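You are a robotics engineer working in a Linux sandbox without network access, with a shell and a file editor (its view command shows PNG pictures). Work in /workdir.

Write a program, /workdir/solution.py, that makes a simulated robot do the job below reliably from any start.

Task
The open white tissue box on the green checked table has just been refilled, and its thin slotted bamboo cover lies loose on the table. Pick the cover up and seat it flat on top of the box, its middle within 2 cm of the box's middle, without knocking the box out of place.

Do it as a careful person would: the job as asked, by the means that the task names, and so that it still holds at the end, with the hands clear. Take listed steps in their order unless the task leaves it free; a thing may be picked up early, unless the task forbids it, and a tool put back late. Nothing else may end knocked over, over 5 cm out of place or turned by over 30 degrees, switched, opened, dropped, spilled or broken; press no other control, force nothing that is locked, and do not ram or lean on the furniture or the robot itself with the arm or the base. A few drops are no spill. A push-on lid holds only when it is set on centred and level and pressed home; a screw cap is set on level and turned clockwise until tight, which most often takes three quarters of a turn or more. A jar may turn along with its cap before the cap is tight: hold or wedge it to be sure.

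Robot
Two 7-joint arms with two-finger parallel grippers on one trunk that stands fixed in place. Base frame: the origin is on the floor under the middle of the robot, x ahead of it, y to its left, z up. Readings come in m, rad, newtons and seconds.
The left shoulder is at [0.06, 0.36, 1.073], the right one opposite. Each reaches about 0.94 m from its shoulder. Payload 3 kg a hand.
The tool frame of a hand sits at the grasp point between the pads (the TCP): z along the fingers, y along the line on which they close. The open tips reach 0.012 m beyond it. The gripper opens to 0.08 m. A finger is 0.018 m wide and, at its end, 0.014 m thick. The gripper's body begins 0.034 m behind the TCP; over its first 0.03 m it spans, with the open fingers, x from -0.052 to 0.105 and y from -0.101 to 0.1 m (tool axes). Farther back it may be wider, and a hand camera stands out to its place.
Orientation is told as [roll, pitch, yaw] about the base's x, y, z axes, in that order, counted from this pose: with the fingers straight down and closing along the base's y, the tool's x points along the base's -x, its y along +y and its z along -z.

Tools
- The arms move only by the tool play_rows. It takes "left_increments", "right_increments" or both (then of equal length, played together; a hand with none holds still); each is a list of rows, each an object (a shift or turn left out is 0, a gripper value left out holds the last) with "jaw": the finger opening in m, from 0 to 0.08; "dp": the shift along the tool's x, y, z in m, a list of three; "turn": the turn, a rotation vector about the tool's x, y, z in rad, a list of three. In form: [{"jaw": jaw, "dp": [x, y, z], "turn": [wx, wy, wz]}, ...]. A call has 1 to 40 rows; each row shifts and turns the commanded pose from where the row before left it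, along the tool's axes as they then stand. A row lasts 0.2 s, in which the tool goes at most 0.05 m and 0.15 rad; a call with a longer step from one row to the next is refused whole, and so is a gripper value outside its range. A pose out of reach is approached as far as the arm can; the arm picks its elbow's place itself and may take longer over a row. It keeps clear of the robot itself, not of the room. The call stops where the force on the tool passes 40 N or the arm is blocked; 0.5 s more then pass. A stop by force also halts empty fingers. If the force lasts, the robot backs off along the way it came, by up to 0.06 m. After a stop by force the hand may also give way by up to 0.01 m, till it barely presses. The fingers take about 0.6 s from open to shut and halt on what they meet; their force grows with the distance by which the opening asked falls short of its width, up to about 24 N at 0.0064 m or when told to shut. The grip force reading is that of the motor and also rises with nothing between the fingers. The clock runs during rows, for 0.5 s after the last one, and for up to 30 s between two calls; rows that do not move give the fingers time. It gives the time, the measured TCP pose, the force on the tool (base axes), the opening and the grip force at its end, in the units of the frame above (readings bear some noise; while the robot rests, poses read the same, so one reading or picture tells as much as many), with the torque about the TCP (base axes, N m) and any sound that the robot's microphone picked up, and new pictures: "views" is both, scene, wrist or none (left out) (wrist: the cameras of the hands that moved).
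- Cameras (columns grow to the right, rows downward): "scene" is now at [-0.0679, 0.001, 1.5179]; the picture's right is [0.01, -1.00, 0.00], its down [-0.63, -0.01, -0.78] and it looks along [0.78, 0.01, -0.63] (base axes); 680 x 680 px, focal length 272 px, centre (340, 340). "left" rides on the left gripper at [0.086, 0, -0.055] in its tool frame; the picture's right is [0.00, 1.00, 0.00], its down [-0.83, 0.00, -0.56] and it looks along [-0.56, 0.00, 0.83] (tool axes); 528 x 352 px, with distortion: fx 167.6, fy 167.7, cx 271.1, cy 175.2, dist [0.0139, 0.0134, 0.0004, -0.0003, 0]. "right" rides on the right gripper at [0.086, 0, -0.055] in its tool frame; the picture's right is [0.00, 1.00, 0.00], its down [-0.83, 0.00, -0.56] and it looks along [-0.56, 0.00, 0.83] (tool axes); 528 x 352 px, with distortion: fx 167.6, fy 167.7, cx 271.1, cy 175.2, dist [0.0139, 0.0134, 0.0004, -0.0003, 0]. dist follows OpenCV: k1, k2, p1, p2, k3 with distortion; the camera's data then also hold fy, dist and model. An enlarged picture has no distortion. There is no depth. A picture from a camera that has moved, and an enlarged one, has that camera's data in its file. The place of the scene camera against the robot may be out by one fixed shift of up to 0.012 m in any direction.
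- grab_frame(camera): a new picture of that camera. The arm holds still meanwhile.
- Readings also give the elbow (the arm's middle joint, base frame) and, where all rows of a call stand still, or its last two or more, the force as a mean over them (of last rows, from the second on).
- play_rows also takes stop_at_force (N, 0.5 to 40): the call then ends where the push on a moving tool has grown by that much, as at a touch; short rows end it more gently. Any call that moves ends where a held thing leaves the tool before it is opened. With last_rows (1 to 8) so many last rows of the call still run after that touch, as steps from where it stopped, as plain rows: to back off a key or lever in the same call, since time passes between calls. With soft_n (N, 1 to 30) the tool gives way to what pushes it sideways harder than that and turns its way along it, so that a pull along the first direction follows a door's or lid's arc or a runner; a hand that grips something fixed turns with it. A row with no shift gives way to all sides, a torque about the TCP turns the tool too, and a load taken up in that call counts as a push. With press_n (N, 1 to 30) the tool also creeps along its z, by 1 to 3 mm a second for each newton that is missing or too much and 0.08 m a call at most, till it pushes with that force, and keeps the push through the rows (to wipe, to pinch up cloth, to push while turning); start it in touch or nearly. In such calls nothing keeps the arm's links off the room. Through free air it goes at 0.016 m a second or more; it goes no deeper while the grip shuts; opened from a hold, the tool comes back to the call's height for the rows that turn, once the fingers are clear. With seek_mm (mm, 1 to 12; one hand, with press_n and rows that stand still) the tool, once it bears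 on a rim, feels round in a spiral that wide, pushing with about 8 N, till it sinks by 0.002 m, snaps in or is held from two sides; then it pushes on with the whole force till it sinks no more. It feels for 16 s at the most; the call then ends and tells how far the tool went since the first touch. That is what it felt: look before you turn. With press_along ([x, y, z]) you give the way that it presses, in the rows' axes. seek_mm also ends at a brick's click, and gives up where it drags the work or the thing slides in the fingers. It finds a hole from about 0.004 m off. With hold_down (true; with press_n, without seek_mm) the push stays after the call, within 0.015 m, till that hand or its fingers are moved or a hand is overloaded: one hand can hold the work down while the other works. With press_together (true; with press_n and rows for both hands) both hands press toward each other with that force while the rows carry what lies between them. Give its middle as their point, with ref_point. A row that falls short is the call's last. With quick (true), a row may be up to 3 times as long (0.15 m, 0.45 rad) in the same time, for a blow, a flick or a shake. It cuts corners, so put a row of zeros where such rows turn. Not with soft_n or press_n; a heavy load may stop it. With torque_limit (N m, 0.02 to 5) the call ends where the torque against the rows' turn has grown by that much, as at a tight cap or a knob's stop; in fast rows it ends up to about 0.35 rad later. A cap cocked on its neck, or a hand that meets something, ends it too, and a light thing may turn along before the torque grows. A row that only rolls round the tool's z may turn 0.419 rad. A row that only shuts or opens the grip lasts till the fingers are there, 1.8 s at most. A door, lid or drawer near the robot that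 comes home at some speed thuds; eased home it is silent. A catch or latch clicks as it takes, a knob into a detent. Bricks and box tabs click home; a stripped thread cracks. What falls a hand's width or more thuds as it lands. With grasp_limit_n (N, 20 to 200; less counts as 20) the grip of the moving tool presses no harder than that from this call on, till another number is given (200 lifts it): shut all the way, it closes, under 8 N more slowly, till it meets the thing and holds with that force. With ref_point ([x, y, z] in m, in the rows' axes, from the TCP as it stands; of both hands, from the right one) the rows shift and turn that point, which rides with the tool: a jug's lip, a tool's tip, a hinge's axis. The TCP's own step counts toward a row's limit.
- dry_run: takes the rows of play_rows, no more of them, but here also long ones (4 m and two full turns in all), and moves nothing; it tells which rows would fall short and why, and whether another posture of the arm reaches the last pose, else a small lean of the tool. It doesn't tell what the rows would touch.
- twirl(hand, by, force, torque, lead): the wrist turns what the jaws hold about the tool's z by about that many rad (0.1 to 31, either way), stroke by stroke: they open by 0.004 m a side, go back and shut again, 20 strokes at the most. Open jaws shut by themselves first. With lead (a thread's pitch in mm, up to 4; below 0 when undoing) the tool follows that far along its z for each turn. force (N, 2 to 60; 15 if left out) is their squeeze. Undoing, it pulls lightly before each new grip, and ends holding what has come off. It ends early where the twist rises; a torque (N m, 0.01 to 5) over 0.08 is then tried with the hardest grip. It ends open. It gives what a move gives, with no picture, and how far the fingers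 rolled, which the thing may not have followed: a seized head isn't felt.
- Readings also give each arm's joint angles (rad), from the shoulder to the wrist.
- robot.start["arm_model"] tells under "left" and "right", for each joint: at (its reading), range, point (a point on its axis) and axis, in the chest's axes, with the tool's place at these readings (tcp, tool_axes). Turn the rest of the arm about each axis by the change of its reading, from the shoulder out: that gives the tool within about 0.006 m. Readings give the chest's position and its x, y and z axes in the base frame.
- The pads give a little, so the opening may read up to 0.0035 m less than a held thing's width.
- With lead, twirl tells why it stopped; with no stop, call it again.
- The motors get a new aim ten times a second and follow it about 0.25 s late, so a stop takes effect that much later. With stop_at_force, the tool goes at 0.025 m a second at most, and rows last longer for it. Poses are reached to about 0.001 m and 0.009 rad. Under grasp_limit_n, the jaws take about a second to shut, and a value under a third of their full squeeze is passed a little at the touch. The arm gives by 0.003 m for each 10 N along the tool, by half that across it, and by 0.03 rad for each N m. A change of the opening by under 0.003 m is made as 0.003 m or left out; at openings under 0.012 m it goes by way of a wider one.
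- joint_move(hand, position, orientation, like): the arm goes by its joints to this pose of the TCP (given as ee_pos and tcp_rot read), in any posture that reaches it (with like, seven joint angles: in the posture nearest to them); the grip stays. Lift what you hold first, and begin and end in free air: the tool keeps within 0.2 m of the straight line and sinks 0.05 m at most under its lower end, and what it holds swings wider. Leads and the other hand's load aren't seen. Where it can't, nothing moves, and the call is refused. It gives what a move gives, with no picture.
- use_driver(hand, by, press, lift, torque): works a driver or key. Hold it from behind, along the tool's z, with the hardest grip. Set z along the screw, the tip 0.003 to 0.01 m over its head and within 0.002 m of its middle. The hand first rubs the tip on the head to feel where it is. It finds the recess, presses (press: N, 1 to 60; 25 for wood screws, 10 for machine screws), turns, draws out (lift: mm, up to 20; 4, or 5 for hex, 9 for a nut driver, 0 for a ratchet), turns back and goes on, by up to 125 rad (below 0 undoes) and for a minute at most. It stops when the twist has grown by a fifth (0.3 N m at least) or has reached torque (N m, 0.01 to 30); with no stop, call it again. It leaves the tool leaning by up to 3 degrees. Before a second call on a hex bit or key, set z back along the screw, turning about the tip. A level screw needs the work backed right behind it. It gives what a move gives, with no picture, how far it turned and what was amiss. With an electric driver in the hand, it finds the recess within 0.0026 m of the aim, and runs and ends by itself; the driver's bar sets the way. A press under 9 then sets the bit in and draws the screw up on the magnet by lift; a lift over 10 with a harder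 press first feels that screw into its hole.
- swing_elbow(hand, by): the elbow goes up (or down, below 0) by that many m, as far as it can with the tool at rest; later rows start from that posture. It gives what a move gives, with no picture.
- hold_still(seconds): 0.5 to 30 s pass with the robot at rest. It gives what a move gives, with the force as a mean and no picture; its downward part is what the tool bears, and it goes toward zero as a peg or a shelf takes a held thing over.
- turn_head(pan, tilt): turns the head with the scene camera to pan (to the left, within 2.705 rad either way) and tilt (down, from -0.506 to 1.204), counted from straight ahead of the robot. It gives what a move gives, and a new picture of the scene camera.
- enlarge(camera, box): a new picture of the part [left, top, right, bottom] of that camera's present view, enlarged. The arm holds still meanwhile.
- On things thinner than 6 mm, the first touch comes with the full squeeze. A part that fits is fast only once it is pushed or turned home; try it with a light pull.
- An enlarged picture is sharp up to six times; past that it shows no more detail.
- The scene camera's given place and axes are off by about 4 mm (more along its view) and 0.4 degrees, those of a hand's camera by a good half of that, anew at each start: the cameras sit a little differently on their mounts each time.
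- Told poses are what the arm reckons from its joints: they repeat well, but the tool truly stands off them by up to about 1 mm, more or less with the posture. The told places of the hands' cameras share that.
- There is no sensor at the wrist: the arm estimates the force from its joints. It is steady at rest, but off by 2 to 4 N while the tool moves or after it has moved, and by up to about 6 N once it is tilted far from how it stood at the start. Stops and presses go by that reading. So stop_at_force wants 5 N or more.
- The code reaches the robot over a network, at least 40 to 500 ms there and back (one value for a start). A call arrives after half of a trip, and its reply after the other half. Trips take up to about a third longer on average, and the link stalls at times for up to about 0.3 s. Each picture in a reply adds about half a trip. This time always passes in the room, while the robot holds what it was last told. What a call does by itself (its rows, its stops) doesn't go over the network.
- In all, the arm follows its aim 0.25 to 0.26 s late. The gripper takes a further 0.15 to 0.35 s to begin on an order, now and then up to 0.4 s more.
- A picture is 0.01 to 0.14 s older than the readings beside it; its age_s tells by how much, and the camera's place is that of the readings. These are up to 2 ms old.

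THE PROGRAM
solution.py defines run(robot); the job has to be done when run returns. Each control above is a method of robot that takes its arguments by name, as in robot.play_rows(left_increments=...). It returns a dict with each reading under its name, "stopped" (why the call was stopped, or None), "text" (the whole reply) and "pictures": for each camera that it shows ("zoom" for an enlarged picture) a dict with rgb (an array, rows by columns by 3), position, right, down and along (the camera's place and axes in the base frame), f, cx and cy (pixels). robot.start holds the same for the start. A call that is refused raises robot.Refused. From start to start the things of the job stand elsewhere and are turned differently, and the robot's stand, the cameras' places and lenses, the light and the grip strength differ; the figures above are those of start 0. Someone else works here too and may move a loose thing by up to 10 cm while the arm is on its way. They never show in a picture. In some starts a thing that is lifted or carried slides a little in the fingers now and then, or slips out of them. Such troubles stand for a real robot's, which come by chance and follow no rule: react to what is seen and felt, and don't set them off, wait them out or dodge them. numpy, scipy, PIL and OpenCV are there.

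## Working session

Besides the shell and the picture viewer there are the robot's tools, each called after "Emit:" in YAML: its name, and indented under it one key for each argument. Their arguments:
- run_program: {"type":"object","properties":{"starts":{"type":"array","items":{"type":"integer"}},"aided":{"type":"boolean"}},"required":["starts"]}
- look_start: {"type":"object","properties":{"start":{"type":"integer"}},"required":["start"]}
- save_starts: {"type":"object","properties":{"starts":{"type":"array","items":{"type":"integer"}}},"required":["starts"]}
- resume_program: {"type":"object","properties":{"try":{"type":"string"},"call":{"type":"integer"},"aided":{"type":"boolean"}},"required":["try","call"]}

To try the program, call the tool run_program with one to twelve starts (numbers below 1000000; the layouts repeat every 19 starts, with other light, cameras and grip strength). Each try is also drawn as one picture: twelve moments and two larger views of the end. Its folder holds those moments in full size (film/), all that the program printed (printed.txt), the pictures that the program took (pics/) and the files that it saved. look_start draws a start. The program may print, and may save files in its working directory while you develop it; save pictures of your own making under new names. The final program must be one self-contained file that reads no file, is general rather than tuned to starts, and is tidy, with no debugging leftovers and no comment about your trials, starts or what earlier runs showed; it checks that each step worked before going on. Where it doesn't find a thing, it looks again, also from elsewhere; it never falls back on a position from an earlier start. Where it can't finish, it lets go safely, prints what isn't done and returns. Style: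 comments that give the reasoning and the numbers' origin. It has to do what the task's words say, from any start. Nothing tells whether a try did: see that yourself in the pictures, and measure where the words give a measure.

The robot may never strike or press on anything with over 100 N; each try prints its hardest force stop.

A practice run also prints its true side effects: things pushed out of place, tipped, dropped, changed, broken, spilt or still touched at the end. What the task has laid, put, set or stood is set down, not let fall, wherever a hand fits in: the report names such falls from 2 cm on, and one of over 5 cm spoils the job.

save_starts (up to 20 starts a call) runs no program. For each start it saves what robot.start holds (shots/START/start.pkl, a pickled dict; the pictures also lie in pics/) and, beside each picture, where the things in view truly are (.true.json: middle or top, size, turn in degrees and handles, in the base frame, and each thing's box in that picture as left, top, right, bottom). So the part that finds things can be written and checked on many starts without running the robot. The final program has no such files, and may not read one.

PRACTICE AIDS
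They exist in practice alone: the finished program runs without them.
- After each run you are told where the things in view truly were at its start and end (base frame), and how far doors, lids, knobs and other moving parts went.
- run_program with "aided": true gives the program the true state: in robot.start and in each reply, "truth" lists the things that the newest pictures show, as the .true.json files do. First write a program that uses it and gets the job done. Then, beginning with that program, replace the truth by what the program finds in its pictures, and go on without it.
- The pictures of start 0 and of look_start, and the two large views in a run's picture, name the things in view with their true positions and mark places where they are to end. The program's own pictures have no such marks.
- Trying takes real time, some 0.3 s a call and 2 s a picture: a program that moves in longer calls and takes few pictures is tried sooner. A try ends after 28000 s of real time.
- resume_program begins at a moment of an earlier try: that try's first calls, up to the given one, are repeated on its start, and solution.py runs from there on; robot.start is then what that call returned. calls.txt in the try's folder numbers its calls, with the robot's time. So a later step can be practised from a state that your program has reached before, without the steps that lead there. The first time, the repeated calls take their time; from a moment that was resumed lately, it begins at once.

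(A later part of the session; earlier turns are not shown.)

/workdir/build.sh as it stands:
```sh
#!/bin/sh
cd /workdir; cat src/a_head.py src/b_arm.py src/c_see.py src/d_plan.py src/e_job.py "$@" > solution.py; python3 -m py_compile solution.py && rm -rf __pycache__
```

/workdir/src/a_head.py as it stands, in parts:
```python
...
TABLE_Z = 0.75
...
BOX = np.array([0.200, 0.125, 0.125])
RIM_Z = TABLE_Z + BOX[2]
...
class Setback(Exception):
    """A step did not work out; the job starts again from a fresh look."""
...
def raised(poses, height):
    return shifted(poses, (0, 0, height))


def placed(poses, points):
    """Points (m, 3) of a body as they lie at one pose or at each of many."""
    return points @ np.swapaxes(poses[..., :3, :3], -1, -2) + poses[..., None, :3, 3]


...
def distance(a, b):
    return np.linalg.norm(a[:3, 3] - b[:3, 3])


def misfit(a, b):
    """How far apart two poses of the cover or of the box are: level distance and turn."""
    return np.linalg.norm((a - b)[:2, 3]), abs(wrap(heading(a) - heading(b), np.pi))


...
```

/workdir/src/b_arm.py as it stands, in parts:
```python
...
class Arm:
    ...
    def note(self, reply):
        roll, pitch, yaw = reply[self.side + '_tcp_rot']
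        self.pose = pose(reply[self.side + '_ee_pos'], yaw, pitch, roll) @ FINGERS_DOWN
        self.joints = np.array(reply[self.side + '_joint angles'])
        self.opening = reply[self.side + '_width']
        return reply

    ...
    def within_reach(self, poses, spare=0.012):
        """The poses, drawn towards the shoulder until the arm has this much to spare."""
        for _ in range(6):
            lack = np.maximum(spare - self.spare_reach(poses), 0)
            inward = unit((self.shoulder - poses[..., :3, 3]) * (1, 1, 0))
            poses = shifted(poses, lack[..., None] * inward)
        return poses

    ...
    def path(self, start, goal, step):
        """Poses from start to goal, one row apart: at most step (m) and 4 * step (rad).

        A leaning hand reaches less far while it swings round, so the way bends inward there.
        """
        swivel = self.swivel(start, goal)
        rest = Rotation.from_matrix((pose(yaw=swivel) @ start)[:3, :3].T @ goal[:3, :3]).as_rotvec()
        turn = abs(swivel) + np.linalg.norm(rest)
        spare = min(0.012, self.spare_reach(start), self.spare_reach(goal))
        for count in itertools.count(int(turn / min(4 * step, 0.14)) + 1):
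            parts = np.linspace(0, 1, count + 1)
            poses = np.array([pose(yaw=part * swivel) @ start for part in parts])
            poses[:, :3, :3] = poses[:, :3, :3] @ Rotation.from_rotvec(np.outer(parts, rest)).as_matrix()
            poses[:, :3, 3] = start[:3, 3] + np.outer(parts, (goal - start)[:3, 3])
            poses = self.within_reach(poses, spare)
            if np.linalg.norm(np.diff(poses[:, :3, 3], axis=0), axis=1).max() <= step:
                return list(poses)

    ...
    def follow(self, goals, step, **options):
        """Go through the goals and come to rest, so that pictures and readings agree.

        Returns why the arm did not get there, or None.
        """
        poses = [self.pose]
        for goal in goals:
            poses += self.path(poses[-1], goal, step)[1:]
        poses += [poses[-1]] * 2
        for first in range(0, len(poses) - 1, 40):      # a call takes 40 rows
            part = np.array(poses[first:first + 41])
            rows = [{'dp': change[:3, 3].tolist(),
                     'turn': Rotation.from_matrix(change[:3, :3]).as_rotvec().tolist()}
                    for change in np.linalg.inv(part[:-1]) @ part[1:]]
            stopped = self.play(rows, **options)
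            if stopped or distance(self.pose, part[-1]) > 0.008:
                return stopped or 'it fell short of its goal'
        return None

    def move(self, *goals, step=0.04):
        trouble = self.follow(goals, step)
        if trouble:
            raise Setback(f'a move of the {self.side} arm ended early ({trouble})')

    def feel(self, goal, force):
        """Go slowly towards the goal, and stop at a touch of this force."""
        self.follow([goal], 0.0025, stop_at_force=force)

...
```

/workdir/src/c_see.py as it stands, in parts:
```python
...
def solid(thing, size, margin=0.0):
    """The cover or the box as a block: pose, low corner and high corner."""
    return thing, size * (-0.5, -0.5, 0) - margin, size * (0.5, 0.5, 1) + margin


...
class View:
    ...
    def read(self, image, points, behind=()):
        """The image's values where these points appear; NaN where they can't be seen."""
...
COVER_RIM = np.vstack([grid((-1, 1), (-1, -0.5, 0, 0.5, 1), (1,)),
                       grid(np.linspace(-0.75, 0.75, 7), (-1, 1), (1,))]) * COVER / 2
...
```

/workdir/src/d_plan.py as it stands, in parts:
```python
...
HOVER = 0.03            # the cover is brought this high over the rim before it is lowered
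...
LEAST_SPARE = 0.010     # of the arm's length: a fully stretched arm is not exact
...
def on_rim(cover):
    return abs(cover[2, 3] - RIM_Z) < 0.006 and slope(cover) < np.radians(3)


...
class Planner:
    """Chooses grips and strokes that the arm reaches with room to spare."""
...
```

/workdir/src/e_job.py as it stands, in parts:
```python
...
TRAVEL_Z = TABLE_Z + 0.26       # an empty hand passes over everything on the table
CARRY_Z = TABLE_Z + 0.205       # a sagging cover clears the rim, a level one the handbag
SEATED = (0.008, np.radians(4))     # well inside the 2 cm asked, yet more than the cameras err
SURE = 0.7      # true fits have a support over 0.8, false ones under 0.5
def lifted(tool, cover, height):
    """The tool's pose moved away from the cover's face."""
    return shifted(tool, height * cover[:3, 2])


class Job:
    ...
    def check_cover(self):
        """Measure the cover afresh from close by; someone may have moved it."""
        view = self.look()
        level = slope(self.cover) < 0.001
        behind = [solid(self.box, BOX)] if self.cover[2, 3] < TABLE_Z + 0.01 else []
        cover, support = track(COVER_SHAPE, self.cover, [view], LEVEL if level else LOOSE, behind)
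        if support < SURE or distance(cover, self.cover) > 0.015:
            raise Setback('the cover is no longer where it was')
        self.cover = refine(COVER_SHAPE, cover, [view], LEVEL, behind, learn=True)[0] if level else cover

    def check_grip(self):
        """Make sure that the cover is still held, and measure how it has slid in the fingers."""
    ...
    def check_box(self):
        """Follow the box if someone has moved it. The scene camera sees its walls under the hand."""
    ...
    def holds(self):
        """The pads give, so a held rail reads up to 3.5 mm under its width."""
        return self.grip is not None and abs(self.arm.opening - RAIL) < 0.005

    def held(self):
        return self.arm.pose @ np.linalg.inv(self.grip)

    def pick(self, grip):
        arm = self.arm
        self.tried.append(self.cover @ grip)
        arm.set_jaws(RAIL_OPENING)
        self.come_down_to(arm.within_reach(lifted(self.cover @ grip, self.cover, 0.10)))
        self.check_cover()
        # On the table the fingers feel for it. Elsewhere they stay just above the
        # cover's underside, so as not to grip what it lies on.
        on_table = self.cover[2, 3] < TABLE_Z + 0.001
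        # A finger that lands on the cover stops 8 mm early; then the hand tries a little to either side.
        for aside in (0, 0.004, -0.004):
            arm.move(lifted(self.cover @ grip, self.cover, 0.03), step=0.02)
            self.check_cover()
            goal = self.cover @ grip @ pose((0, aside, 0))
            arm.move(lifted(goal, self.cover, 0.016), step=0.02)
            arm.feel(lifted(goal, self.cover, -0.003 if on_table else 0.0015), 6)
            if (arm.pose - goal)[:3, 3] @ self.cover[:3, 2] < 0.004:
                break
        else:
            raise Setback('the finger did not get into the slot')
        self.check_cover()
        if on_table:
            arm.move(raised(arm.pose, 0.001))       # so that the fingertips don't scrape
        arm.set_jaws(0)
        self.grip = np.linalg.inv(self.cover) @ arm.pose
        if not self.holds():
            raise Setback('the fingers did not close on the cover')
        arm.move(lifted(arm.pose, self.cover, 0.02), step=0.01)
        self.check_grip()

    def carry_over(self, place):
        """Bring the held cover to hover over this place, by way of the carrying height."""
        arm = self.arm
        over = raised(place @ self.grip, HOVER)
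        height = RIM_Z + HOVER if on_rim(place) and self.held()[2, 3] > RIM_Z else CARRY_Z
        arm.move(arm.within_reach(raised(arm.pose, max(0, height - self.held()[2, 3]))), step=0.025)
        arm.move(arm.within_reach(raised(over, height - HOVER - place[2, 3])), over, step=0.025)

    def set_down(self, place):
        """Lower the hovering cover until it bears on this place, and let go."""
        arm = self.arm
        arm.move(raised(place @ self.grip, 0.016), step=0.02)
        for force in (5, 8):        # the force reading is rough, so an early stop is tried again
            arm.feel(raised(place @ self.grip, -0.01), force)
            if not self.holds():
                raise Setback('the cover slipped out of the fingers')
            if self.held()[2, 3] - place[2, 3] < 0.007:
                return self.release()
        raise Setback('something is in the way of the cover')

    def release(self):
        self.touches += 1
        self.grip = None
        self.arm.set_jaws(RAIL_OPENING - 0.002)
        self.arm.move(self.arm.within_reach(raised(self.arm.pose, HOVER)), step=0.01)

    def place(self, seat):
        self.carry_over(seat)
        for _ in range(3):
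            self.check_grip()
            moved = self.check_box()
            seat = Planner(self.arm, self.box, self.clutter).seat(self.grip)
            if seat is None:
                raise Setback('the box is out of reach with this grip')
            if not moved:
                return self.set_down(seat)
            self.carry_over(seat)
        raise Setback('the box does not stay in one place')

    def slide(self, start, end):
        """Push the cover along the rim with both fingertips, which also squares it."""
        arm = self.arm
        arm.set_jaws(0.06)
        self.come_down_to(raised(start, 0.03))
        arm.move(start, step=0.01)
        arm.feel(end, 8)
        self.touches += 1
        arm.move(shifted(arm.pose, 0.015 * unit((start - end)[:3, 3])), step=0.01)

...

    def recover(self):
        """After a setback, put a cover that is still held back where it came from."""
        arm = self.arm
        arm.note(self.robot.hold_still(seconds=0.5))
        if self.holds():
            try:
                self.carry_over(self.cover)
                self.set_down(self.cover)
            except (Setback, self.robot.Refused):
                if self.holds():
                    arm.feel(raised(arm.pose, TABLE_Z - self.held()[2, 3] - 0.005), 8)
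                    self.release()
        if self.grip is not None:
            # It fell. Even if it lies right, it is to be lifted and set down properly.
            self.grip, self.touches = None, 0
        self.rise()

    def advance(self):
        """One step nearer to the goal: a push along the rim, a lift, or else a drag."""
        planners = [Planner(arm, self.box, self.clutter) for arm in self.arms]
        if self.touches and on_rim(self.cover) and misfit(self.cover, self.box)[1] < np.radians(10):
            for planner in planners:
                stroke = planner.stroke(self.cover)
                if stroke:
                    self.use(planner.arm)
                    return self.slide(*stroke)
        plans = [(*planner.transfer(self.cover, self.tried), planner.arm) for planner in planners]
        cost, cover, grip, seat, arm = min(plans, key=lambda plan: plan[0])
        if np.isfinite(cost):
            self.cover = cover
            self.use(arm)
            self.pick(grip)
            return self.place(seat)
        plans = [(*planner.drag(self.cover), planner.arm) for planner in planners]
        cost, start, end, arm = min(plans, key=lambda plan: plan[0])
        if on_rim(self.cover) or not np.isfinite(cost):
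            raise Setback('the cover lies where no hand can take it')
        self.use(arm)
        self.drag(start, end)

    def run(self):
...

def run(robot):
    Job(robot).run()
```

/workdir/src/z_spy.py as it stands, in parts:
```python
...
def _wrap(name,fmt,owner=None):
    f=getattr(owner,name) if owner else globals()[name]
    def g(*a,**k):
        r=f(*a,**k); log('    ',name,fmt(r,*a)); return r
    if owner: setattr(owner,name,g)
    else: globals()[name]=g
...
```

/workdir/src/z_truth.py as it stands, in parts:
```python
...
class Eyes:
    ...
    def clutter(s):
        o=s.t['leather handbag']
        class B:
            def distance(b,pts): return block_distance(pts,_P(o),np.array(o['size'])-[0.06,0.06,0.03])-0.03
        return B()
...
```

```bash
cd /workdir; cut -c1-220 runs/015_start11/log.txt | grep -v "survey left\|transfer" | head -60; grep -c transfer runs/015_start11/log.txt
```

```text
  v01 call 4 t=34.2 survey scene [('cover', [0.947, 0.212, 0.754], -44.0, 0), ('e box', [0.839, -0.01, 0.812], -45.0, 0)]
     track [0.8374 -0.0120 0.7500] yaw 134.5 tilt 0.0 0.89
     find_things box [0.8374 -0.0120 0.7500] yaw 134.5 tilt 0.0 0.89 cover [0.9484 0.2073 0.7500] yaw 135.3 tilt 0.0 0.97
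     track [0.8399 -0.0120 0.7500] yaw 135.0 tilt 0.0 1.00
     find_things box [0.8399 -0.0120 0.7500] yaw 135.0 tilt 0.0 1.00 cover [0.9485 0.2092 0.7500] yaw 135.6 tilt 0.0 1.00
     drag left cost 18.9 [0.8663 0.2344 0.7724] yaw -8.9 tilt 20.0 -> [0.7970 0.2744 0.7724] yaw -8.9 tilt 20.0
     drag right none
     set_jaws 0.0000 -> 0.0
  v04 call 11 t=52.2 check_cover left [('cover', [0.947, 0.212, 0.754], -44.0, 0), ('e box', [0.839, -0.01, 0.812], -45.0, 0)]
     track [0.9488 0.2121 0.7500] yaw 135.6 tilt 0.0 0.99
   stop: stopped in row 6 (left hand): the force on the tool changed by as much as was asked; the commanded pose now lies on the row's line, as far along as th
     feel 6 N, ended [0.2 0.2 6.2] from goal
  v05 call 18 t=66.6 survey scene [('cover', [0.88, 0.25, 0.754], -45.0, 0), ('e box', [0.839, -0.01, 0.812], -45.0, 0)]
     track [0.8372 -0.0120 0.7500] yaw 134.6 tilt 0.0 0.89
     find_things box [0.8372 -0.0120 0.7500] yaw 134.6 tilt 0.0 0.89 cover [0.8817 0.2478 0.7500] yaw 135.3 tilt 0.0 0.99
     track [0.8392 -0.0117 0.7500] yaw 135.0 tilt 0.0 1.00
     find_things box [0.8392 -0.0117 0.7500] yaw 135.0 tilt 0.0 1.00 cover [0.8811 0.2477 0.7500] yaw 135.2 tilt 0.0 1.00
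     set_jaws 0.0615 -> 0.0612
  v08 call 25 t=83.5 check_cover left [('cover', [0.88, 0.25, 0.754], -45.0, 0), ('e box', [0.839, -0.01, 0.812], -45.0, 0)]
     track [0.8806 0.2480 0.7500] yaw -44.7 tilt 0.0 1.00
  v09 call 27 t=86.0 check_cover left [('cover', [0.88, 0.25, 0.754], -45.0, 0), ('e box', [0.839, -0.01, 0.812], -45.0, 0)]
     track [0.8801 0.2486 0.7500] yaw -44.6 tilt 0.0 1.00
     feel 6 N, ended [0.6 0.2 3.1] from goal
  v10 call 30 t=90.6 check_cover left [('cover', [0.88, 0.25, 0.754], -45.0, 0), ('e box', [0.839, -0.01, 0.812], -45.0, 0)]
     track [0.8802 0.2490 0.7500] yaw -44.7 tilt 0.0 0.97
     set_jaws 0.0000 -> 0.049
   stop: stopped in row 5 (left hand): the held thing left the tool; the commanded pose is now the measured one
>>> Setback: a move of the left arm ended early (stopped in row 5 (left hand): the held thing left the tool; the commanded pose is now the measured one).
  v11 call 37 t=103.0 survey scene [('cover', [0.879, 0.249, 0.754], -45.0, 0), ('e box', [0.839, -0.01, 0.812], -45.0, 0)]
     track [0.8373 -0.0120 0.7500] yaw 134.5 tilt 0.0 0.89
     find_things box [0.8373 -0.0120 0.7500] yaw 134.5 tilt 0.0 0.89 cover [0.8794 0.2446 0.7500] yaw 135.0 tilt 0.0 0.99
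     track [0.8389 -0.0117 0.7500] yaw 134.8 tilt 0.0 1.00
     find_things box [0.8389 -0.0117 0.7500] yaw 134.8 tilt 0.0 1.00 cover [0.8796 0.2468 0.7500] yaw 134.9 tilt 0.0 1.00
     set_jaws 0.0615 -> 0.062
  v14 call 44 t=119.6 check_cover left [('cover', [0.879, 0.249, 0.754], -45.0, 0), ('e box', [0.839, -0.01, 0.812], -45.0, 0)]
     track [0.8795 0.2467 0.7500] yaw -45.1 tilt 0.0 1.00
  v15 call 46 t=122.1 check_cover left [('cover', [0.879, 0.249, 0.754], -45.0, 0), ('e box', [0.839, -0.01, 0.812], -45.0, 0)]
     track [0.8793 0.2470 0.7500] yaw -45.1 tilt 0.0 1.00
   stop: stopped in row 9 (left hand): the force on the tool changed by as much as was asked; the commanded pose now lies on the row's line, as far along as th
     feel 6 N, ended [-0.1  0.3  3.2] from goal
  v16 call 49 t=126.8 check_cover left [('cover', [0.879, 0.249, 0.754], -45.0, 0), ('e box', [0.839, -0.01, 0.812], -45.0, 0)]
     track [0.8788 0.2470 0.7500] yaw -45.1 tilt 0.0 0.97
     set_jaws 0.0000 -> 0.049
  v17 call 53 t=132.2 check_grip left [('cover', [0.879, 0.248, 0.774], -45.0, 0), ('e box', [0.839, -0.01, 0.812], -45.0, 0)]
     track [0.8785 0.2466 0.7699] yaw -45.0 tilt 0.2 0.99
  v18 call 56 t=139.4 check_grip left [('cover', [0.84, -0.01, 0.907], -45.0, 4), ('e box', [0.839, -0.01, 0.812], -45.0, 0)]
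     track [0.8399 -0.0114 0.9030] yaw -44.8 tilt 3.8 0.95
  v19 call 57 t=139.4 check_box scene [('cover', [0.84, -0.01, 0.907], -45.0, 4), ('e box', [0.839, -0.01, 0.812], -45.0, 0)]
     check_box False [0.8392 -0.0118 0.7500] yaw 134.9 tilt 0.0
   stop: stopped in row 10 (left hand): the force on the tool changed by as much as was asked; the commanded pose now lies on the row's line, as far along as t
     feel 5 N, ended [ 0.5 -0.1 10.1] from goal
     set_jaws 0.0595 -> 0.06
  v20 call 65 t=154.6 survey scene [('cover', [0.839, -0.01, 0.879], -45.0, 0), ('e box', [0.839, -0.01, 0.812], -45.0, 0)]
     track [0.8371 -0.0121 0.7500] yaw 134.5 tilt 0.0 0.98
     find_things box [0.8371 -0.0121 0.7500] yaw 134.5 tilt 0.0 0.98 cover [0.8406 -0.0137 0.8750] yaw 134.7 tilt 0.0 0.99
     track [0.8391 -0.0114 0.7500] yaw 135.5 tilt 0.0 1.00
     find_things box [0.8391 -0.0114 0.7500] yaw 135.5 tilt 0.0 1.00 cover [0.8408 -0.0123 0.8750] yaw 134.8 tilt 0.0 1.00
>>> Done: the cover lies flat on the box, 2 mm off its middle.
11
```

View /workdir/runs/015_start11/film.png

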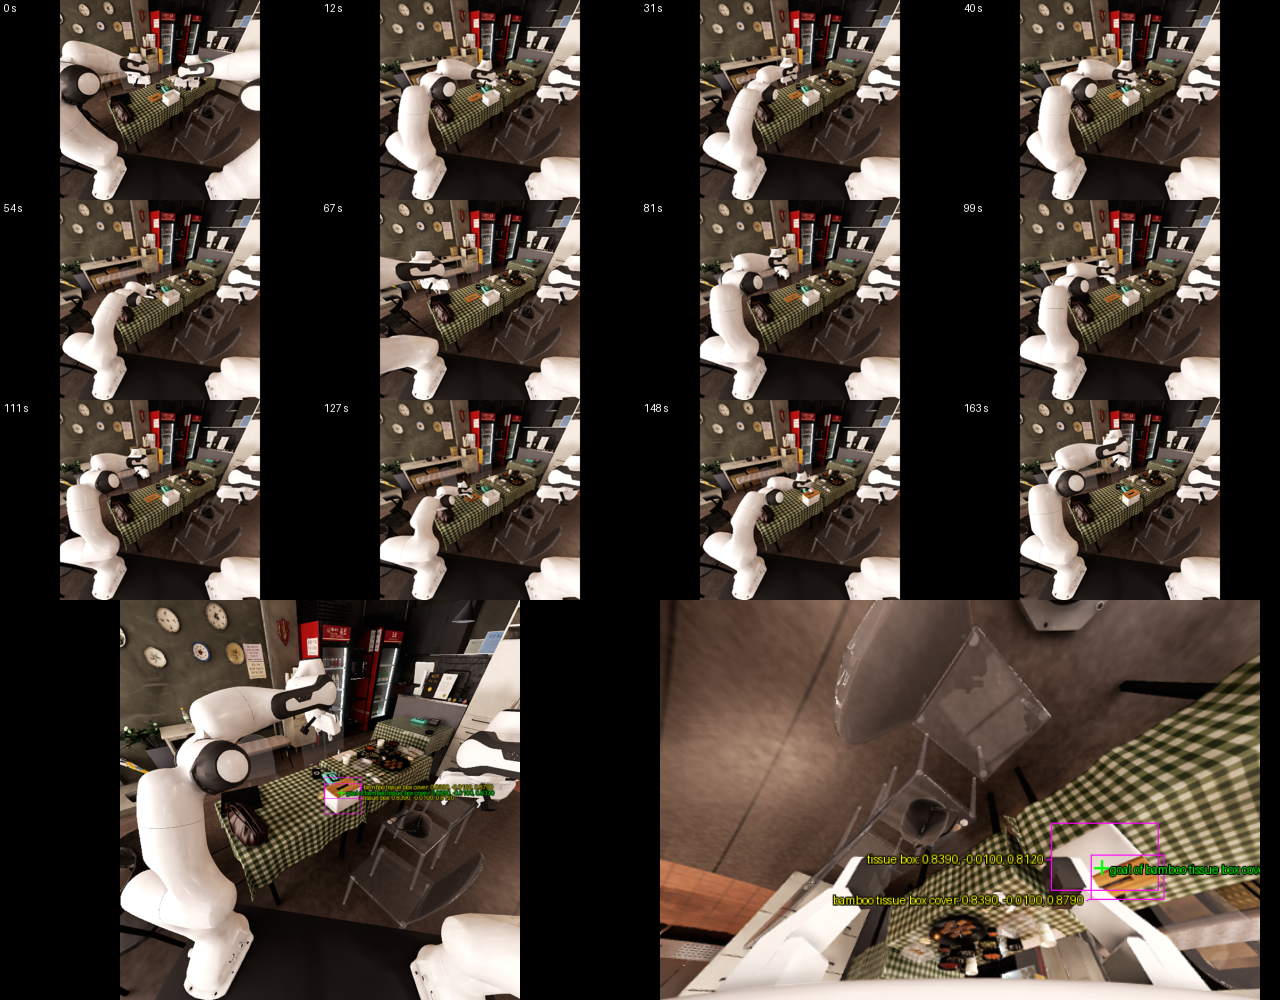

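Emit:
resume_program:
  try: "013_start14"
  call: 38
  aided: true

```text
start 14: the program ran to its end; ended at 128 s after 33 calls; force stops 0; side effects: none; picture: runs/016_start14/film.png
truly, at the start (base frame, m): bamboo tissue box cover middle [0.766, 0.291, 0.754], turned -45.0 degrees; tissue box middle [0.88, -0.007, 0.812], turned 5.0 degrees; leather handbag middle [0.483, 0.525, 0.837], turned 52.0 degrees
truly, at the end (base frame, m): bamboo tissue box cover middle [0.879, -0.014, 0.879], turned 4.0 degrees; tissue box middle [0.881, -0.009, 0.812], turned 4.0 degrees
truly, parts that move: wipe pack lid turns from 0 (shut) to 150 (open) degrees: -0 at the start, -0 to -0 on the way, -0 at the end; menu cover turns from 0 (shut) to 175 (open) degrees: -0 at the start, -0 to -0 on the way, -0 at the end
Done: the cover lies flat on the box, 5 mm off its middle.
```

Emit:
resume_program:
  try: "013_start0"
  call: 25
  aided: true

```text
start 0: the program ran to its end; ended at 117 s after 33 calls; force stops 0; side effects: tissues1 cover was dropped, not set down; bamboo tissue box cover was let fall 6 cm into its place; picture: runs/017_start0/film.png
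truly, at the start (base frame, m): bamboo tissue box cover middle [0.604, 0.25, 0.754], turned -45.0 degrees; tissue box middle [0.865, 0.031, 0.812], turned -50.0 degrees; leather handbag middle [0.518, 0.489, 0.837], turned 52.0 degrees
truly, at the end (base frame, m): bamboo tissue box cover middle [0.864, 0.029, 0.879], turned -49.0 degrees; tissue box middle [0.865, 0.031, 0.812], turned -50.0 degrees
truly, parts that move: wipe pack lid turns from 0 (shut) to 150 (open) degrees: -0 at the start, -0 to -0 on the way, -0 at the end
Done: the cover lies flat on the box, 1 mm off its middle.
```

Emit:
resume_program:
  try: "014_start3"
  call: 143
  aided: true

```text
start 3: the program ran to its end; ended at 327 s after 59 calls; force stops 0; side effects: none; picture: runs/018_start3/film.png
truly, at the start (base frame, m): bamboo tissue box cover middle [0.633, 0.285, 0.754], turned -45.0 degrees; tissue box middle [0.846, 0.025, 0.812], turned -45.0 degrees; leather handbag middle [0.483, 0.524, 0.837], turned 52.0 degrees
truly, at the end (base frame, m): bamboo tissue box cover middle [0.845, 0.024, 0.879], turned -46.0 degrees; tissue box middle [0.846, 0.025, 0.812], turned -45.0 degrees
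truly, parts that move: wipe pack lid turns from 0 (shut) to 150 (open) degrees: -0 at the start, -0 to -0 on the way, -0 at the end; menu cover turns from 0 (shut) to 175 (open) degrees: -0 at the start, -0 to -0 on the way, -0 at the end
Setback: a move of the left arm ended early (stopped in row 3 (left hand): the held thing left the tool; the commanded pose is now the measured one).
Done: the cover lies flat on the box, 3 mm off its middle.
```

Emit:
resume_program:
  try: "013_start3"
  call: 26
  aided: true

```text
start 3: the program ran to its end; ended at 94 s after 33 calls; force stops 0; side effects: none; picture: runs/019_start3/film.png
truly, at the start (base frame, m): bamboo tissue box cover middle [0.633, 0.285, 0.754], turned -45.0 degrees; tissue box middle [0.846, 0.025, 0.812], turned -45.0 degrees; leather handbag middle [0.483, 0.524, 0.837], turned 52.0 degrees
truly, at the end (base frame, m): bamboo tissue box cover middle [0.846, 0.023, 0.879], turned -46.0 degrees; tissue box middle [0.846, 0.025, 0.812], turned -45.0 degrees
truly, parts that move: wipe pack lid turns from 0 (shut) to 150 (open) degrees: -0 at the start, -0 to -0 on the way, -0 at the end; menu cover turns from 0 (shut) to 175 (open) degrees: -0 at the start, -0 to -0 on the way, -0 at the end
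Done: the cover lies flat on the box, 3 mm off its middle.
```

```bash
cd /workdir; for d in 017_start0 019_start3 016_start14 018_start3; do echo == $d; cut -c1-200 runs/$d/log.txt | grep -v "survey left\|stop: stopped in row .* the force"; done; sed -n 18,60p runs/017_start0/calls.txt | tr '\n' ';'
```

```text
== 017_start0
  v01 call 2 t=55.8 survey scene [('cover', [0.837, 0.052, 0.879], -48.0, 0), ('e box', [0.865, 0.031, 0.812], -50.0, 0)]
     track [0.8537 0.0298 0.7500] yaw 128.5 tilt 0.0 0.89
     find_things box [0.8537 0.0298 0.7500] yaw 128.5 tilt 0.0 0.89 cover [0.8254 0.0490 0.8750] yaw 133.4 tilt 0.0 0.96
     track [0.8640 0.0307 0.7500] yaw 130.5 tilt 0.0 1.00
     find_things box [0.8640 0.0307 0.7500] yaw 130.5 tilt 0.0 1.00 cover [0.8381 0.0522 0.8750] yaw 131.5 tilt 0.0 1.00
     transfer left cost 1.1 tip [-0.01  -0.038] lean 15 off [0. 0.]
     transfer right cost 6.1 tip [ 0.075 -0.002] lean -25 off [0. 0.]
     set_jaws 0.0615 -> 0.0611
  v04 call 9 t=73.8 check_cover left [('cover', [0.837, 0.052, 0.879], -48.0, 0), ('e box', [0.865, 0.031, 0.812], -50.0, 0)]
     track [0.8352 0.0541 0.8750] yaw -48.8 tilt 0.0 0.94
  v05 call 11 t=76.7 check_cover left [('cover', [0.837, 0.052, 0.879], -48.0, 0), ('e box', [0.865, 0.031, 0.812], -50.0, 0)]
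     track [0.8375 0.0523 0.8750] yaw -48.1 tilt 0.0 1.00
     feel 6 N, ended [-0.3  0.1 -0. ] from goal
  v06 call 14 t=81.6 check_cover left [('cover', [0.837, 0.052, 0.879], -48.0, 0), ('e box', [0.865, 0.031, 0.812], -50.0, 0)]
     track [0.8376 0.0524 0.8750] yaw -48.1 tilt 0.0 0.99
     set_jaws 0.0000 -> 0.049
  v07 call 17 t=86.3 check_grip left [('cover', [0.837, 0.052, 0.898], -48.0, 0), ('e box', [0.865, 0.031, 0.812], -50.0, 0)]
     track [0.8373 0.0527 0.8942] yaw -48.0 tilt 0.1 1.00
  v08 call 20 t=90.6 check_grip left [('cover', [0.865, 0.029, 0.909], -49.0, 0), ('e box', [0.865, 0.031, 0.812], -50.0, 0)]
     track [0.8649 0.0303 0.9050] yaw -48.9 tilt 0.0 1.00
  v09 call 21 t=90.6 check_box scene [('cover', [0.865, 0.029, 0.909], -49.0, 0), ('e box', [0.865, 0.031, 0.812], -50.0, 0)]
     check_box False [0.8642 0.0301 0.7500] yaw 131.0 tilt 0.0
     feel 5 N, ended [-0.2 -0.1 10. ] from goal
     set_jaws 0.0595 -> 0.059
  v10 call 29 t=107.3 survey scene [('cover', [0.864, 0.029, 0.879], -49.0, 0), ('e box', [0.865, 0.031, 0.812], -50.0, 0)]
     track [0.8545 0.0287 0.7500] yaw 129.5 tilt 0.0 0.88
     find_things box [0.8544 0.0287 0.7500] yaw -50.6 tilt 0.0 0.88 cover [0.8520 0.0254 0.8750] yaw 132.6 tilt 0.0 0.92
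     track [0.8650 0.0317 0.7500] yaw 129.6 tilt 0.0 1.00
     find_things box [0.8650 0.0317 0.7500] yaw 129.6 tilt 0.0 1.00 cover [0.8653 0.0301 0.8750] yaw 131.0 tilt 0.0 1.00
>>> Done: the cover lies flat on the box, 1 mm off its middle.
== 019_start3
  v01 call 2 t=45.7 survey scene [('cover', [0.796, 0.085, 0.879], -44.0, 0), ('e box', [0.846, 0.025, 0.812], -45.0, 0)]
     track [0.8341 0.0407 0.7500] yaw 134.8 tilt 0.0 0.73
     find_things box [0.8341 0.0407 0.7500] yaw 134.8 tilt 0.0 0.73 cover [0.9523 0.1334 0.7500] yaw 134.9 tilt 0.0 0.95
     track [0.8420 0.0283 0.7500] yaw 134.5 tilt 0.0 0.98
     find_things box [0.8420 0.0283 0.7500] yaw 134.5 tilt 0.0 0.98 cover [0.7925 0.0887 0.8750] yaw 135.7 tilt 0.0 1.00
     transfer left cost 0.7 tip [ 0.    -0.038] lean 15 off [0. 0.]
     transfer right cost 4.2 tip [-0.075  0.001] lean 20 off [0. 0.]
     set_jaws 0.0615 -> 0.0618
  v04 call 9 t=60.7 check_cover left [('cover', [0.796, 0.085, 0.879], -44.0, 0), ('e box', [0.846, 0.025, 0.812], -45.0, 0)]
     track [0.7929 0.0907 0.8750] yaw -44.3 tilt 0.0 1.00
  v05 call 11 t=62.8 check_cover left [('cover', [0.796, 0.085, 0.879], -44.0, 0), ('e box', [0.846, 0.025, 0.812], -45.0, 0)]
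     track [0.7926 0.0908 0.8750] yaw -44.4 tilt 0.0 1.00
     feel 6 N, ended [0.  0.3 0.4] from goal
  v06 call 14 t=66.4 check_cover left [('cover', [0.796, 0.085, 0.879], -44.0, 0), ('e box', [0.846, 0.025, 0.812], -45.0, 0)]
     track [0.7930 0.0904 0.8750] yaw -44.1 tilt 0.0 1.00
     set_jaws 0.0000 -> 0.0487
  v07 call 17 t=69.9 check_grip left [('cover', [0.797, 0.087, 0.898], -44.0, 0), ('e box', [0.846, 0.025, 0.812], -45.0, 0)]
     track [0.7949 0.0915 0.8946] yaw -44.2 tilt 0.2 1.00
  v08 call 20 t=73.3 check_grip left [('cover', [0.845, 0.022, 0.909], -46.0, 0), ('e box', [0.846, 0.025, 0.812], -45.0, 0)]
     track [0.8425 0.0276 0.9051] yaw -45.7 tilt 0.3 1.00
  v09 call 21 t=73.3 check_box scene [('cover', [0.845, 0.022, 0.909], -46.0, 0), ('e box', [0.846, 0.025, 0.812], -45.0, 0)]
     check_box False [0.8426 0.0277 0.7500] yaw 134.6 tilt 0.0
     feel 5 N, ended [ 0.7  0.3 10.6] from goal
     set_jaws 0.0595 -> 0.0597
  v10 call 29 t=86.7 survey scene [('cover', [0.846, 0.023, 0.879], -46.0, 0), ('e box', [0.846, 0.025, 0.812], -45.0, 0)]
     track [0.8342 0.0406 0.7500] yaw 134.8 tilt 0.0 0.92
     find_things box [0.8342 0.0406 0.7500] yaw 134.8 tilt 0.0 0.92 cover [0.8327 0.0381 0.8750] yaw 134.1 tilt 0.0 0.93
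     track [0.8432 0.0296 0.7500] yaw 135.0 tilt 0.0 1.00
     find_things box [0.8432 0.0296 0.7500] yaw 135.0 tilt 0.0 1.00 cover [0.8429 0.0260 0.8750] yaw 134.1 tilt 0.0 1.00
>>> Done: the cover lies flat on the box, 3 mm off its middle.
== 016_start14
  v01 call 2 t=68.1 survey scene [('cover', [0.855, 0.135, 0.777], -9.0, 12), ('e box', [0.881, -0.009, 0.812], 4.0, 0)]
     track [0.8891 -0.0162 0.7500] yaw 3.7 tilt 0.0 1.00
     find_things box [0.8891 -0.0162 0.7500] yaw 3.7 tilt 0.0 1.00 cover [0.9129 0.1271 0.7500] yaw -6.1 tilt 0.0 0.56
     track [0.8540 0.1338 0.7737] yaw 171.8 tilt 9.7 1.00
     track [0.8787 -0.0118 0.7500] yaw 3.8 tilt 0.0 0.99
     find_things box [0.8787 -0.0118 0.7500] yaw 3.8 tilt 0.0 0.99 cover [0.8540 0.1338 0.7737] yaw 171.8 tilt 9.7 1.00
     transfer left cost 4.4 tip [ 0.03  -0.038] lean -20 off [0. 0.]
     transfer right none
     set_jaws 0.0615 -> 0.0612
  v04 call 9 t=89.1 check_cover left [('cover', [0.855, 0.135, 0.777], -9.0, 12), ('e box', [0.881, -0.009, 0.812], 4.0, 0)]
     track [0.8560 0.1375 0.7741] yaw 172.1 tilt 11.3 1.00
  v05 call 11 t=91.2 check_cover left [('cover', [0.855, 0.135, 0.777], -9.0, 12), ('e box', [0.881, -0.009, 0.812], 4.0, 0)]
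     track [0.8559 0.1377 0.7736] yaw 172.0 tilt 11.4 1.00
     feel 6 N, ended [0.4 0.3 0.4] from goal
  v06 call 14 t=94.9 check_cover left [('cover', [0.855, 0.135, 0.777], -9.0, 12), ('e box', [0.881, -0.009, 0.812], 4.0, 0)]
     track [0.8566 0.1375 0.7733] yaw 172.2 tilt 11.5 0.98
     set_jaws 0.0000 -> 0.049
  v07 call 17 t=98.4 check_grip left [('cover', [0.851, 0.135, 0.796], -10.0, 12), ('e box', [0.881, -0.009, 0.812], 4.0, 0)]
     track [0.8523 0.1382 0.7923] yaw 171.8 tilt 11.6 0.99
  v08 call 20 t=104.0 check_grip left [('cover', [0.879, -0.013, 0.909], 3.0, 1), ('e box', [0.881, -0.009, 0.812], 4.0, 0)]
     track [0.8787 -0.0106 0.9042] yaw -176.8 tilt 0.4 0.94
  v09 call 21 t=104.0 check_box scene [('cover', [0.879, -0.013, 0.909], 3.0, 1), ('e box', [0.881, -0.009, 0.812], 4.0, 0)]
     check_box False [0.8788 -0.0110 0.7500] yaw 3.6 tilt 0.0
     feel 5 N, ended [ 0.7 -0.1 10.4] from goal
     set_jaws 0.0595 -> 0.0599
  v10 call 29 t=119.8 survey scene [('cover', [0.879, -0.014, 0.879], 4.0, 0), ('e box', [0.881, -0.009, 0.812], 4.0, 0)]
     track [0.8888 -0.0169 0.7500] yaw 3.0 tilt 0.0 1.00
     find_things box [0.8888 -0.0169 0.7500] yaw 3.0 tilt 0.0 1.00 cover [0.8865 -0.0222 0.8750] yaw 3.5 tilt 0.0 1.00
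     track [0.8793 -0.0114 0.7500] yaw 3.3 tilt 0.0 1.00
     find_things box [0.8793 -0.0114 0.7500] yaw 3.3 tilt 0.0 1.00 cover [0.8786 -0.0162 0.8750] yaw 3.4 tilt 0.0 0.99
>>> Done: the cover lies flat on the box, 5 mm off its middle.
== 018_start3
  v01 call 5 t=235.6 survey scene [('cover', [0.667, 0.329, 0.754], -43.0, 0), ('e box', [0.846, 0.025, 0.812], -45.0, 0)]
     track [0.8336 0.0408 0.7500] yaw 134.6 tilt 0.0 0.92
     find_things box [0.8336 0.0408 0.7500] yaw 134.6 tilt 0.0 0.92 cover [0.6587 0.3441 0.7500] yaw 136.8 tilt 0.0 1.00
     track [0.8422 0.0289 0.7500] yaw 134.5 tilt 0.0 0.99
     find_things box [0.8422 0.0289 0.7500] yaw 134.5 tilt 0.0 0.99 cover [0.6644 0.3327 0.7500] yaw 136.9 tilt 0.0 1.00
     transfer left cost 0.7 tip [-0.01  -0.038] lean 10 off [0. 0.]
     transfer right none
     set_jaws 0.0615 -> 0.0612
  v04 call 12 t=252.3 check_cover left [('cover', [0.667, 0.329, 0.754], -43.0, 0), ('e box', [0.846, 0.025, 0.812], -45.0, 0)]
     track [0.6654 0.3332 0.7500] yaw -42.8 tilt 0.0 1.00
  v05 call 14 t=254.5 check_cover left [('cover', [0.667, 0.329, 0.754], -43.0, 0), ('e box', [0.846, 0.025, 0.812], -45.0, 0)]
     track [0.6654 0.3335 0.7500] yaw -42.7 tilt 0.0 1.00
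     feel 6 N, ended [ 0.3 -0.   3.1] from goal
  v06 call 17 t=258.7 check_cover left [('cover', [0.667, 0.329, 0.754], -43.0, 0), ('e box', [0.846, 0.025, 0.812], -45.0, 0)]
     track [0.6655 0.3335 0.7500] yaw -42.6 tilt 0.0 0.99
     set_jaws 0.0000 -> 0.0487
  v07 call 21 t=263.5 check_grip left [('cover', [0.668, 0.331, 0.774], -43.0, 0), ('e box', [0.846, 0.025, 0.812], -45.0, 0)]
     track [0.6658 0.3351 0.7701] yaw -42.8 tilt 0.1 0.99
   stop: stopped in row 3 (left hand): the held thing left the tool; the commanded pose is now the measured one
>>> Setback: a move of the left arm ended early (stopped in row 3 (left hand): the held thing left the tool; the commanded pose is now the measured one).
  v08 call 27 t=272.2 survey scene [('cover', [0.687, 0.296, 0.754], -40.0, 0), ('e box', [0.846, 0.025, 0.812], -45.0, 0)]
     track [0.8337 0.0409 0.7500] yaw 134.6 tilt 0.0 0.92
     find_things box [0.8337 0.0409 0.7500] yaw 134.6 tilt 0.0 0.92 cover [0.6781 0.3110 0.7500] yaw 139.4 tilt 0.0 1.00
     track [0.8424 0.0288 0.7500] yaw 134.4 tilt 0.0 1.00
     find_things box [0.8424 0.0288 0.7500] yaw 134.4 tilt 0.0 1.00 cover [0.6841 0.2996 0.7500] yaw 139.5 tilt 0.0 1.00
     transfer left cost 0.7 tip [-0.01  -0.038] lean 10 off [0. 0.]
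     transfer right none
     set_jaws 0.0615 -> 0.0618
  v11 call 34 t=288.3 check_cover left [('cover', [0.687, 0.296, 0.754], -40.0, 0), ('e box', [0.846, 0.025, 0.812], -45.0, 0)]
     track [0.6854 0.2999 0.7500] yaw -40.4 tilt 0.0 1.00
  v12 call 36 t=290.5 check_cover left [('cover', [0.687, 0.296, 0.754], -40.0, 0), ('e box', [0.846, 0.025, 0.812], -45.0, 0)]
     track [0.6852 0.3003 0.7500] yaw -40.3 tilt 0.0 1.00
     feel 6 N, ended [-0.1  0.2  3.2] from goal
  v13 call 39 t=294.5 check_cover left [('cover', [0.687, 0.296, 0.754], -40.0, 0), ('e box', [0.846, 0.025, 0.812], -45.0, 0)]
     track [0.6848 0.3006 0.7500] yaw -40.3 tilt 0.0 0.99
     set_jaws 0.0000 -> 0.0487
  v14 call 43 t=299.1 check_grip left [('cover', [0.689, 0.298, 0.774], -41.0, 0), ('e box', [0.846, 0.025, 0.812], -45.0, 0)]
     track [0.6867 0.3024 0.7703] yaw -40.5 tilt 0.0 0.99
  v15 call 46 t=306.2 check_grip left [('cover', [0.845, 0.025, 0.906], -45.0, 3), ('e box', [0.846, 0.025, 0.812], -45.0, 0)]
     track [0.8421 0.0300 0.9018] yaw -44.9 tilt 3.3 0.99
  v16 call 47 t=306.2 check_box scene [('cover', [0.845, 0.025, 0.906], -45.0, 3), ('e box', [0.846, 0.025, 0.812], -45.0, 0)]
     check_box False [0.8425 0.0288 0.7500] yaw 134.6 tilt 0.0
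     feel 5 N, ended [-0.4  0.1  9.9] from goal
     set_jaws 0.0595 -> 0.0597
  v17 call 55 t=319.4 survey scene [('cover', [0.845, 0.024, 0.879], -46.0, 0), ('e box', [0.846, 0.025, 0.812], -45.0, 0)]
     track [0.8341 0.0407 0.7500] yaw 134.7 tilt 0.0 0.92
     find_things box [0.8341 0.0407 0.7500] yaw 134.7 tilt 0.0 0.92 cover [0.8318 0.0392 0.8750] yaw 134.7 tilt 0.0 0.87
     track [0.8434 0.0295 0.7500] yaw 134.8 tilt 0.0 1.00
     find_things box [0.8434 0.0295 0.7500] yaw 134.8 tilt 0.0 1.00 cover [0.8421 0.0269 0.8750] yaw 134.1 tilt 0.0 1.00
>>> Done: the cover lies flat on the box, 3 mm off its middle.
18 37.6 s play_rows;19 39.5 s play_rows;20 39.9 s grab_frame;21 43.2 s play_rows;22 47.0 s play_rows;23 48.8 s play_rows;24 50.5 s play_rows;25 54.4 s play_rows;26 55.8 s hold_still;27 56.1 s grab_frame;28 61.9 s play_rows;29 62.3 s grab_frame;30 64.9 s play_rows;31 65.2 s grab_frame;32 70.9 s play_rows;33 73.8 s play_rows;34 74.1 s grab_frame;35 76.7 s play_rows;36 77.1 s grab_frame;37 79.1 s play_rows;38 81.6 s play_rows;39 81.9 s grab_frame;40 84.4 s play_rows;41 86.3 s play_rows;42 86.7 s grab_frame;43 88.7 s play_rows;44 90.6 s play_rows;45 91.0 s grab_frame;46 91.8 s grab_frame;47 93.6 s play_rows;48 96.5 s play_rows;49 97.8 s play_rows;50 99.9 s play_rows;51 101.2 s hold_still;52 103.1 s play_rows;53 107.3 s play_rows;54 107.7 s grab_frame;55 113.2 s play_rows;56 113.5 s grab_frame;57 116.1 s play_rows;58 116.4 s grab_frame;
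```

```bash
cd /workdir; python3 - <<'E'
def sub(f,a,b):
    s=open(f).read(); assert s.count(a)==1,(f,a,s.count(a)); open(f,'w').write(s.replace(a,b))
def between(f,a,b,new):
    s=open(f).read(); i=s.index(a); j=s.index(b,i) if b else len(s); open(f,'w').write(s[:i]+new+s[j:])
E='src/e_job.py'
sub(E,"CARRY_Z = TABLE_Z + 0.205       # a sagging cover clears the rim, a level one the handbag\n",
"LOW_CARRY_Z = RIM_Z + 0.045     # even a sagging cover clears the rim\nHIGH_CARRY_Z = TABLE_Z + 0.205  # over the handbag\n")
sub(E,'''        arm.move(lifted(arm.pose, self.cover, 0.02), step=0.01)
        self.check_grip()
''','''        arm.move(lifted(arm.pose, self.cover, 0.02), step=0.01)
''')
between(E,"    def carry_over(","    def set_down(",'''    def with_cover_at(self, height):
        """The hand's pose straight above, with the held cover at least this high."""
        return self.arm.within_reach(raised(self.arm.pose, max(0, height - self.held()[2, 3])))

    def carry_to(self, seat):
        """Bring the held cover over its seat. The lower it goes, the less harm a slip does."""
        arm = self.arm
        top = self.with_cover_at(LOW_CARRY_Z)
        way = arm.path(top, raised(seat @ self.grip, HOVER), 0.04) @ np.linalg.inv(self.grip)
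        if self.clutter.distance(placed(way, COVER_RIM)).min() < 0.015:
            top = self.with_cover_at(HIGH_CARRY_Z)
        arm.move(top, step=0.025)
        self.check_grip()
        arm.move(arm.within_reach(raised(seat @ self.grip, HOVER), LEAST_SPARE), step=0.025)
        self.check_grip()

    def put_back(self):
        """Set the held cover down where it came from."""
        arm = self.arm
        place = self.cover @ self.grip
        if misfit(self.held(), self.cover)[0] > 0.01:
            over = arm.within_reach(raised(place, HIGH_CARRY_Z - self.cover[2, 3]))
            arm.move(self.with_cover_at(HIGH_CARRY_Z), over, step=0.025)
        self.set_down(self.cover)

''')
between(E,"    def place(self","    def slide(",'''    def place(self, seat):
        for _ in range(3):
            self.carry_to(seat)
            moved = self.check_box()
            seat = Planner(self.arm, self.box, self.clutter).seat(self.grip)
            if seat is None:
                raise Setback('the box is out of reach with this grip')
            if not moved:
                return self.set_down(seat)
        raise Setback('the box does not stay in one place')

''')
between(E,"    def recover(self):","    def advance(",'''    def recover(self):
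        """After a setback, get the cover out of the hand safely."""
        arm = self.arm
        if self.grip is None:
            return
        arm.note(self.robot.hold_still(seconds=0.5))        # emptied fingers take that long to shut
        if self.holds():
            try:
                self.put_back()
            except (Setback, self.robot.Refused):
                if self.holds():
                    arm.feel(raised(arm.pose, TABLE_Z - self.held()[2, 3] - 0.005), 8)
                    self.release()
        if self.grip is not None:
            # It fell. Even if it lies right, it is to be lifted and set down properly.
            self.grip, self.touches = None, 0

''')
sub(E,"behind = [solid(self.box, BOX)] if self.cover[2, 3] < TABLE_Z + 0.01 else []","behind = [] if on_rim(self.cover) else [solid(self.box, BOX)]")
sub('src/b_arm.py',"                return list(poses)","                return poses")
sub('src/b_arm.py',"poses += self.path(poses[-1], goal, step)[1:]","poses.extend(self.path(poses[-1], goal, step)[1:])")
s=open('src/z_spy.py').read()
s=s.replace("def run(robot)","_wrap('with_cover_at',lambda r,s,h:f'{h:.3f}',Job)\ndef run(robot)")
open('src/z_spy.py','w').write(s)
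E
./build.sh src/z_spy.py
```

```text
(no output)
```

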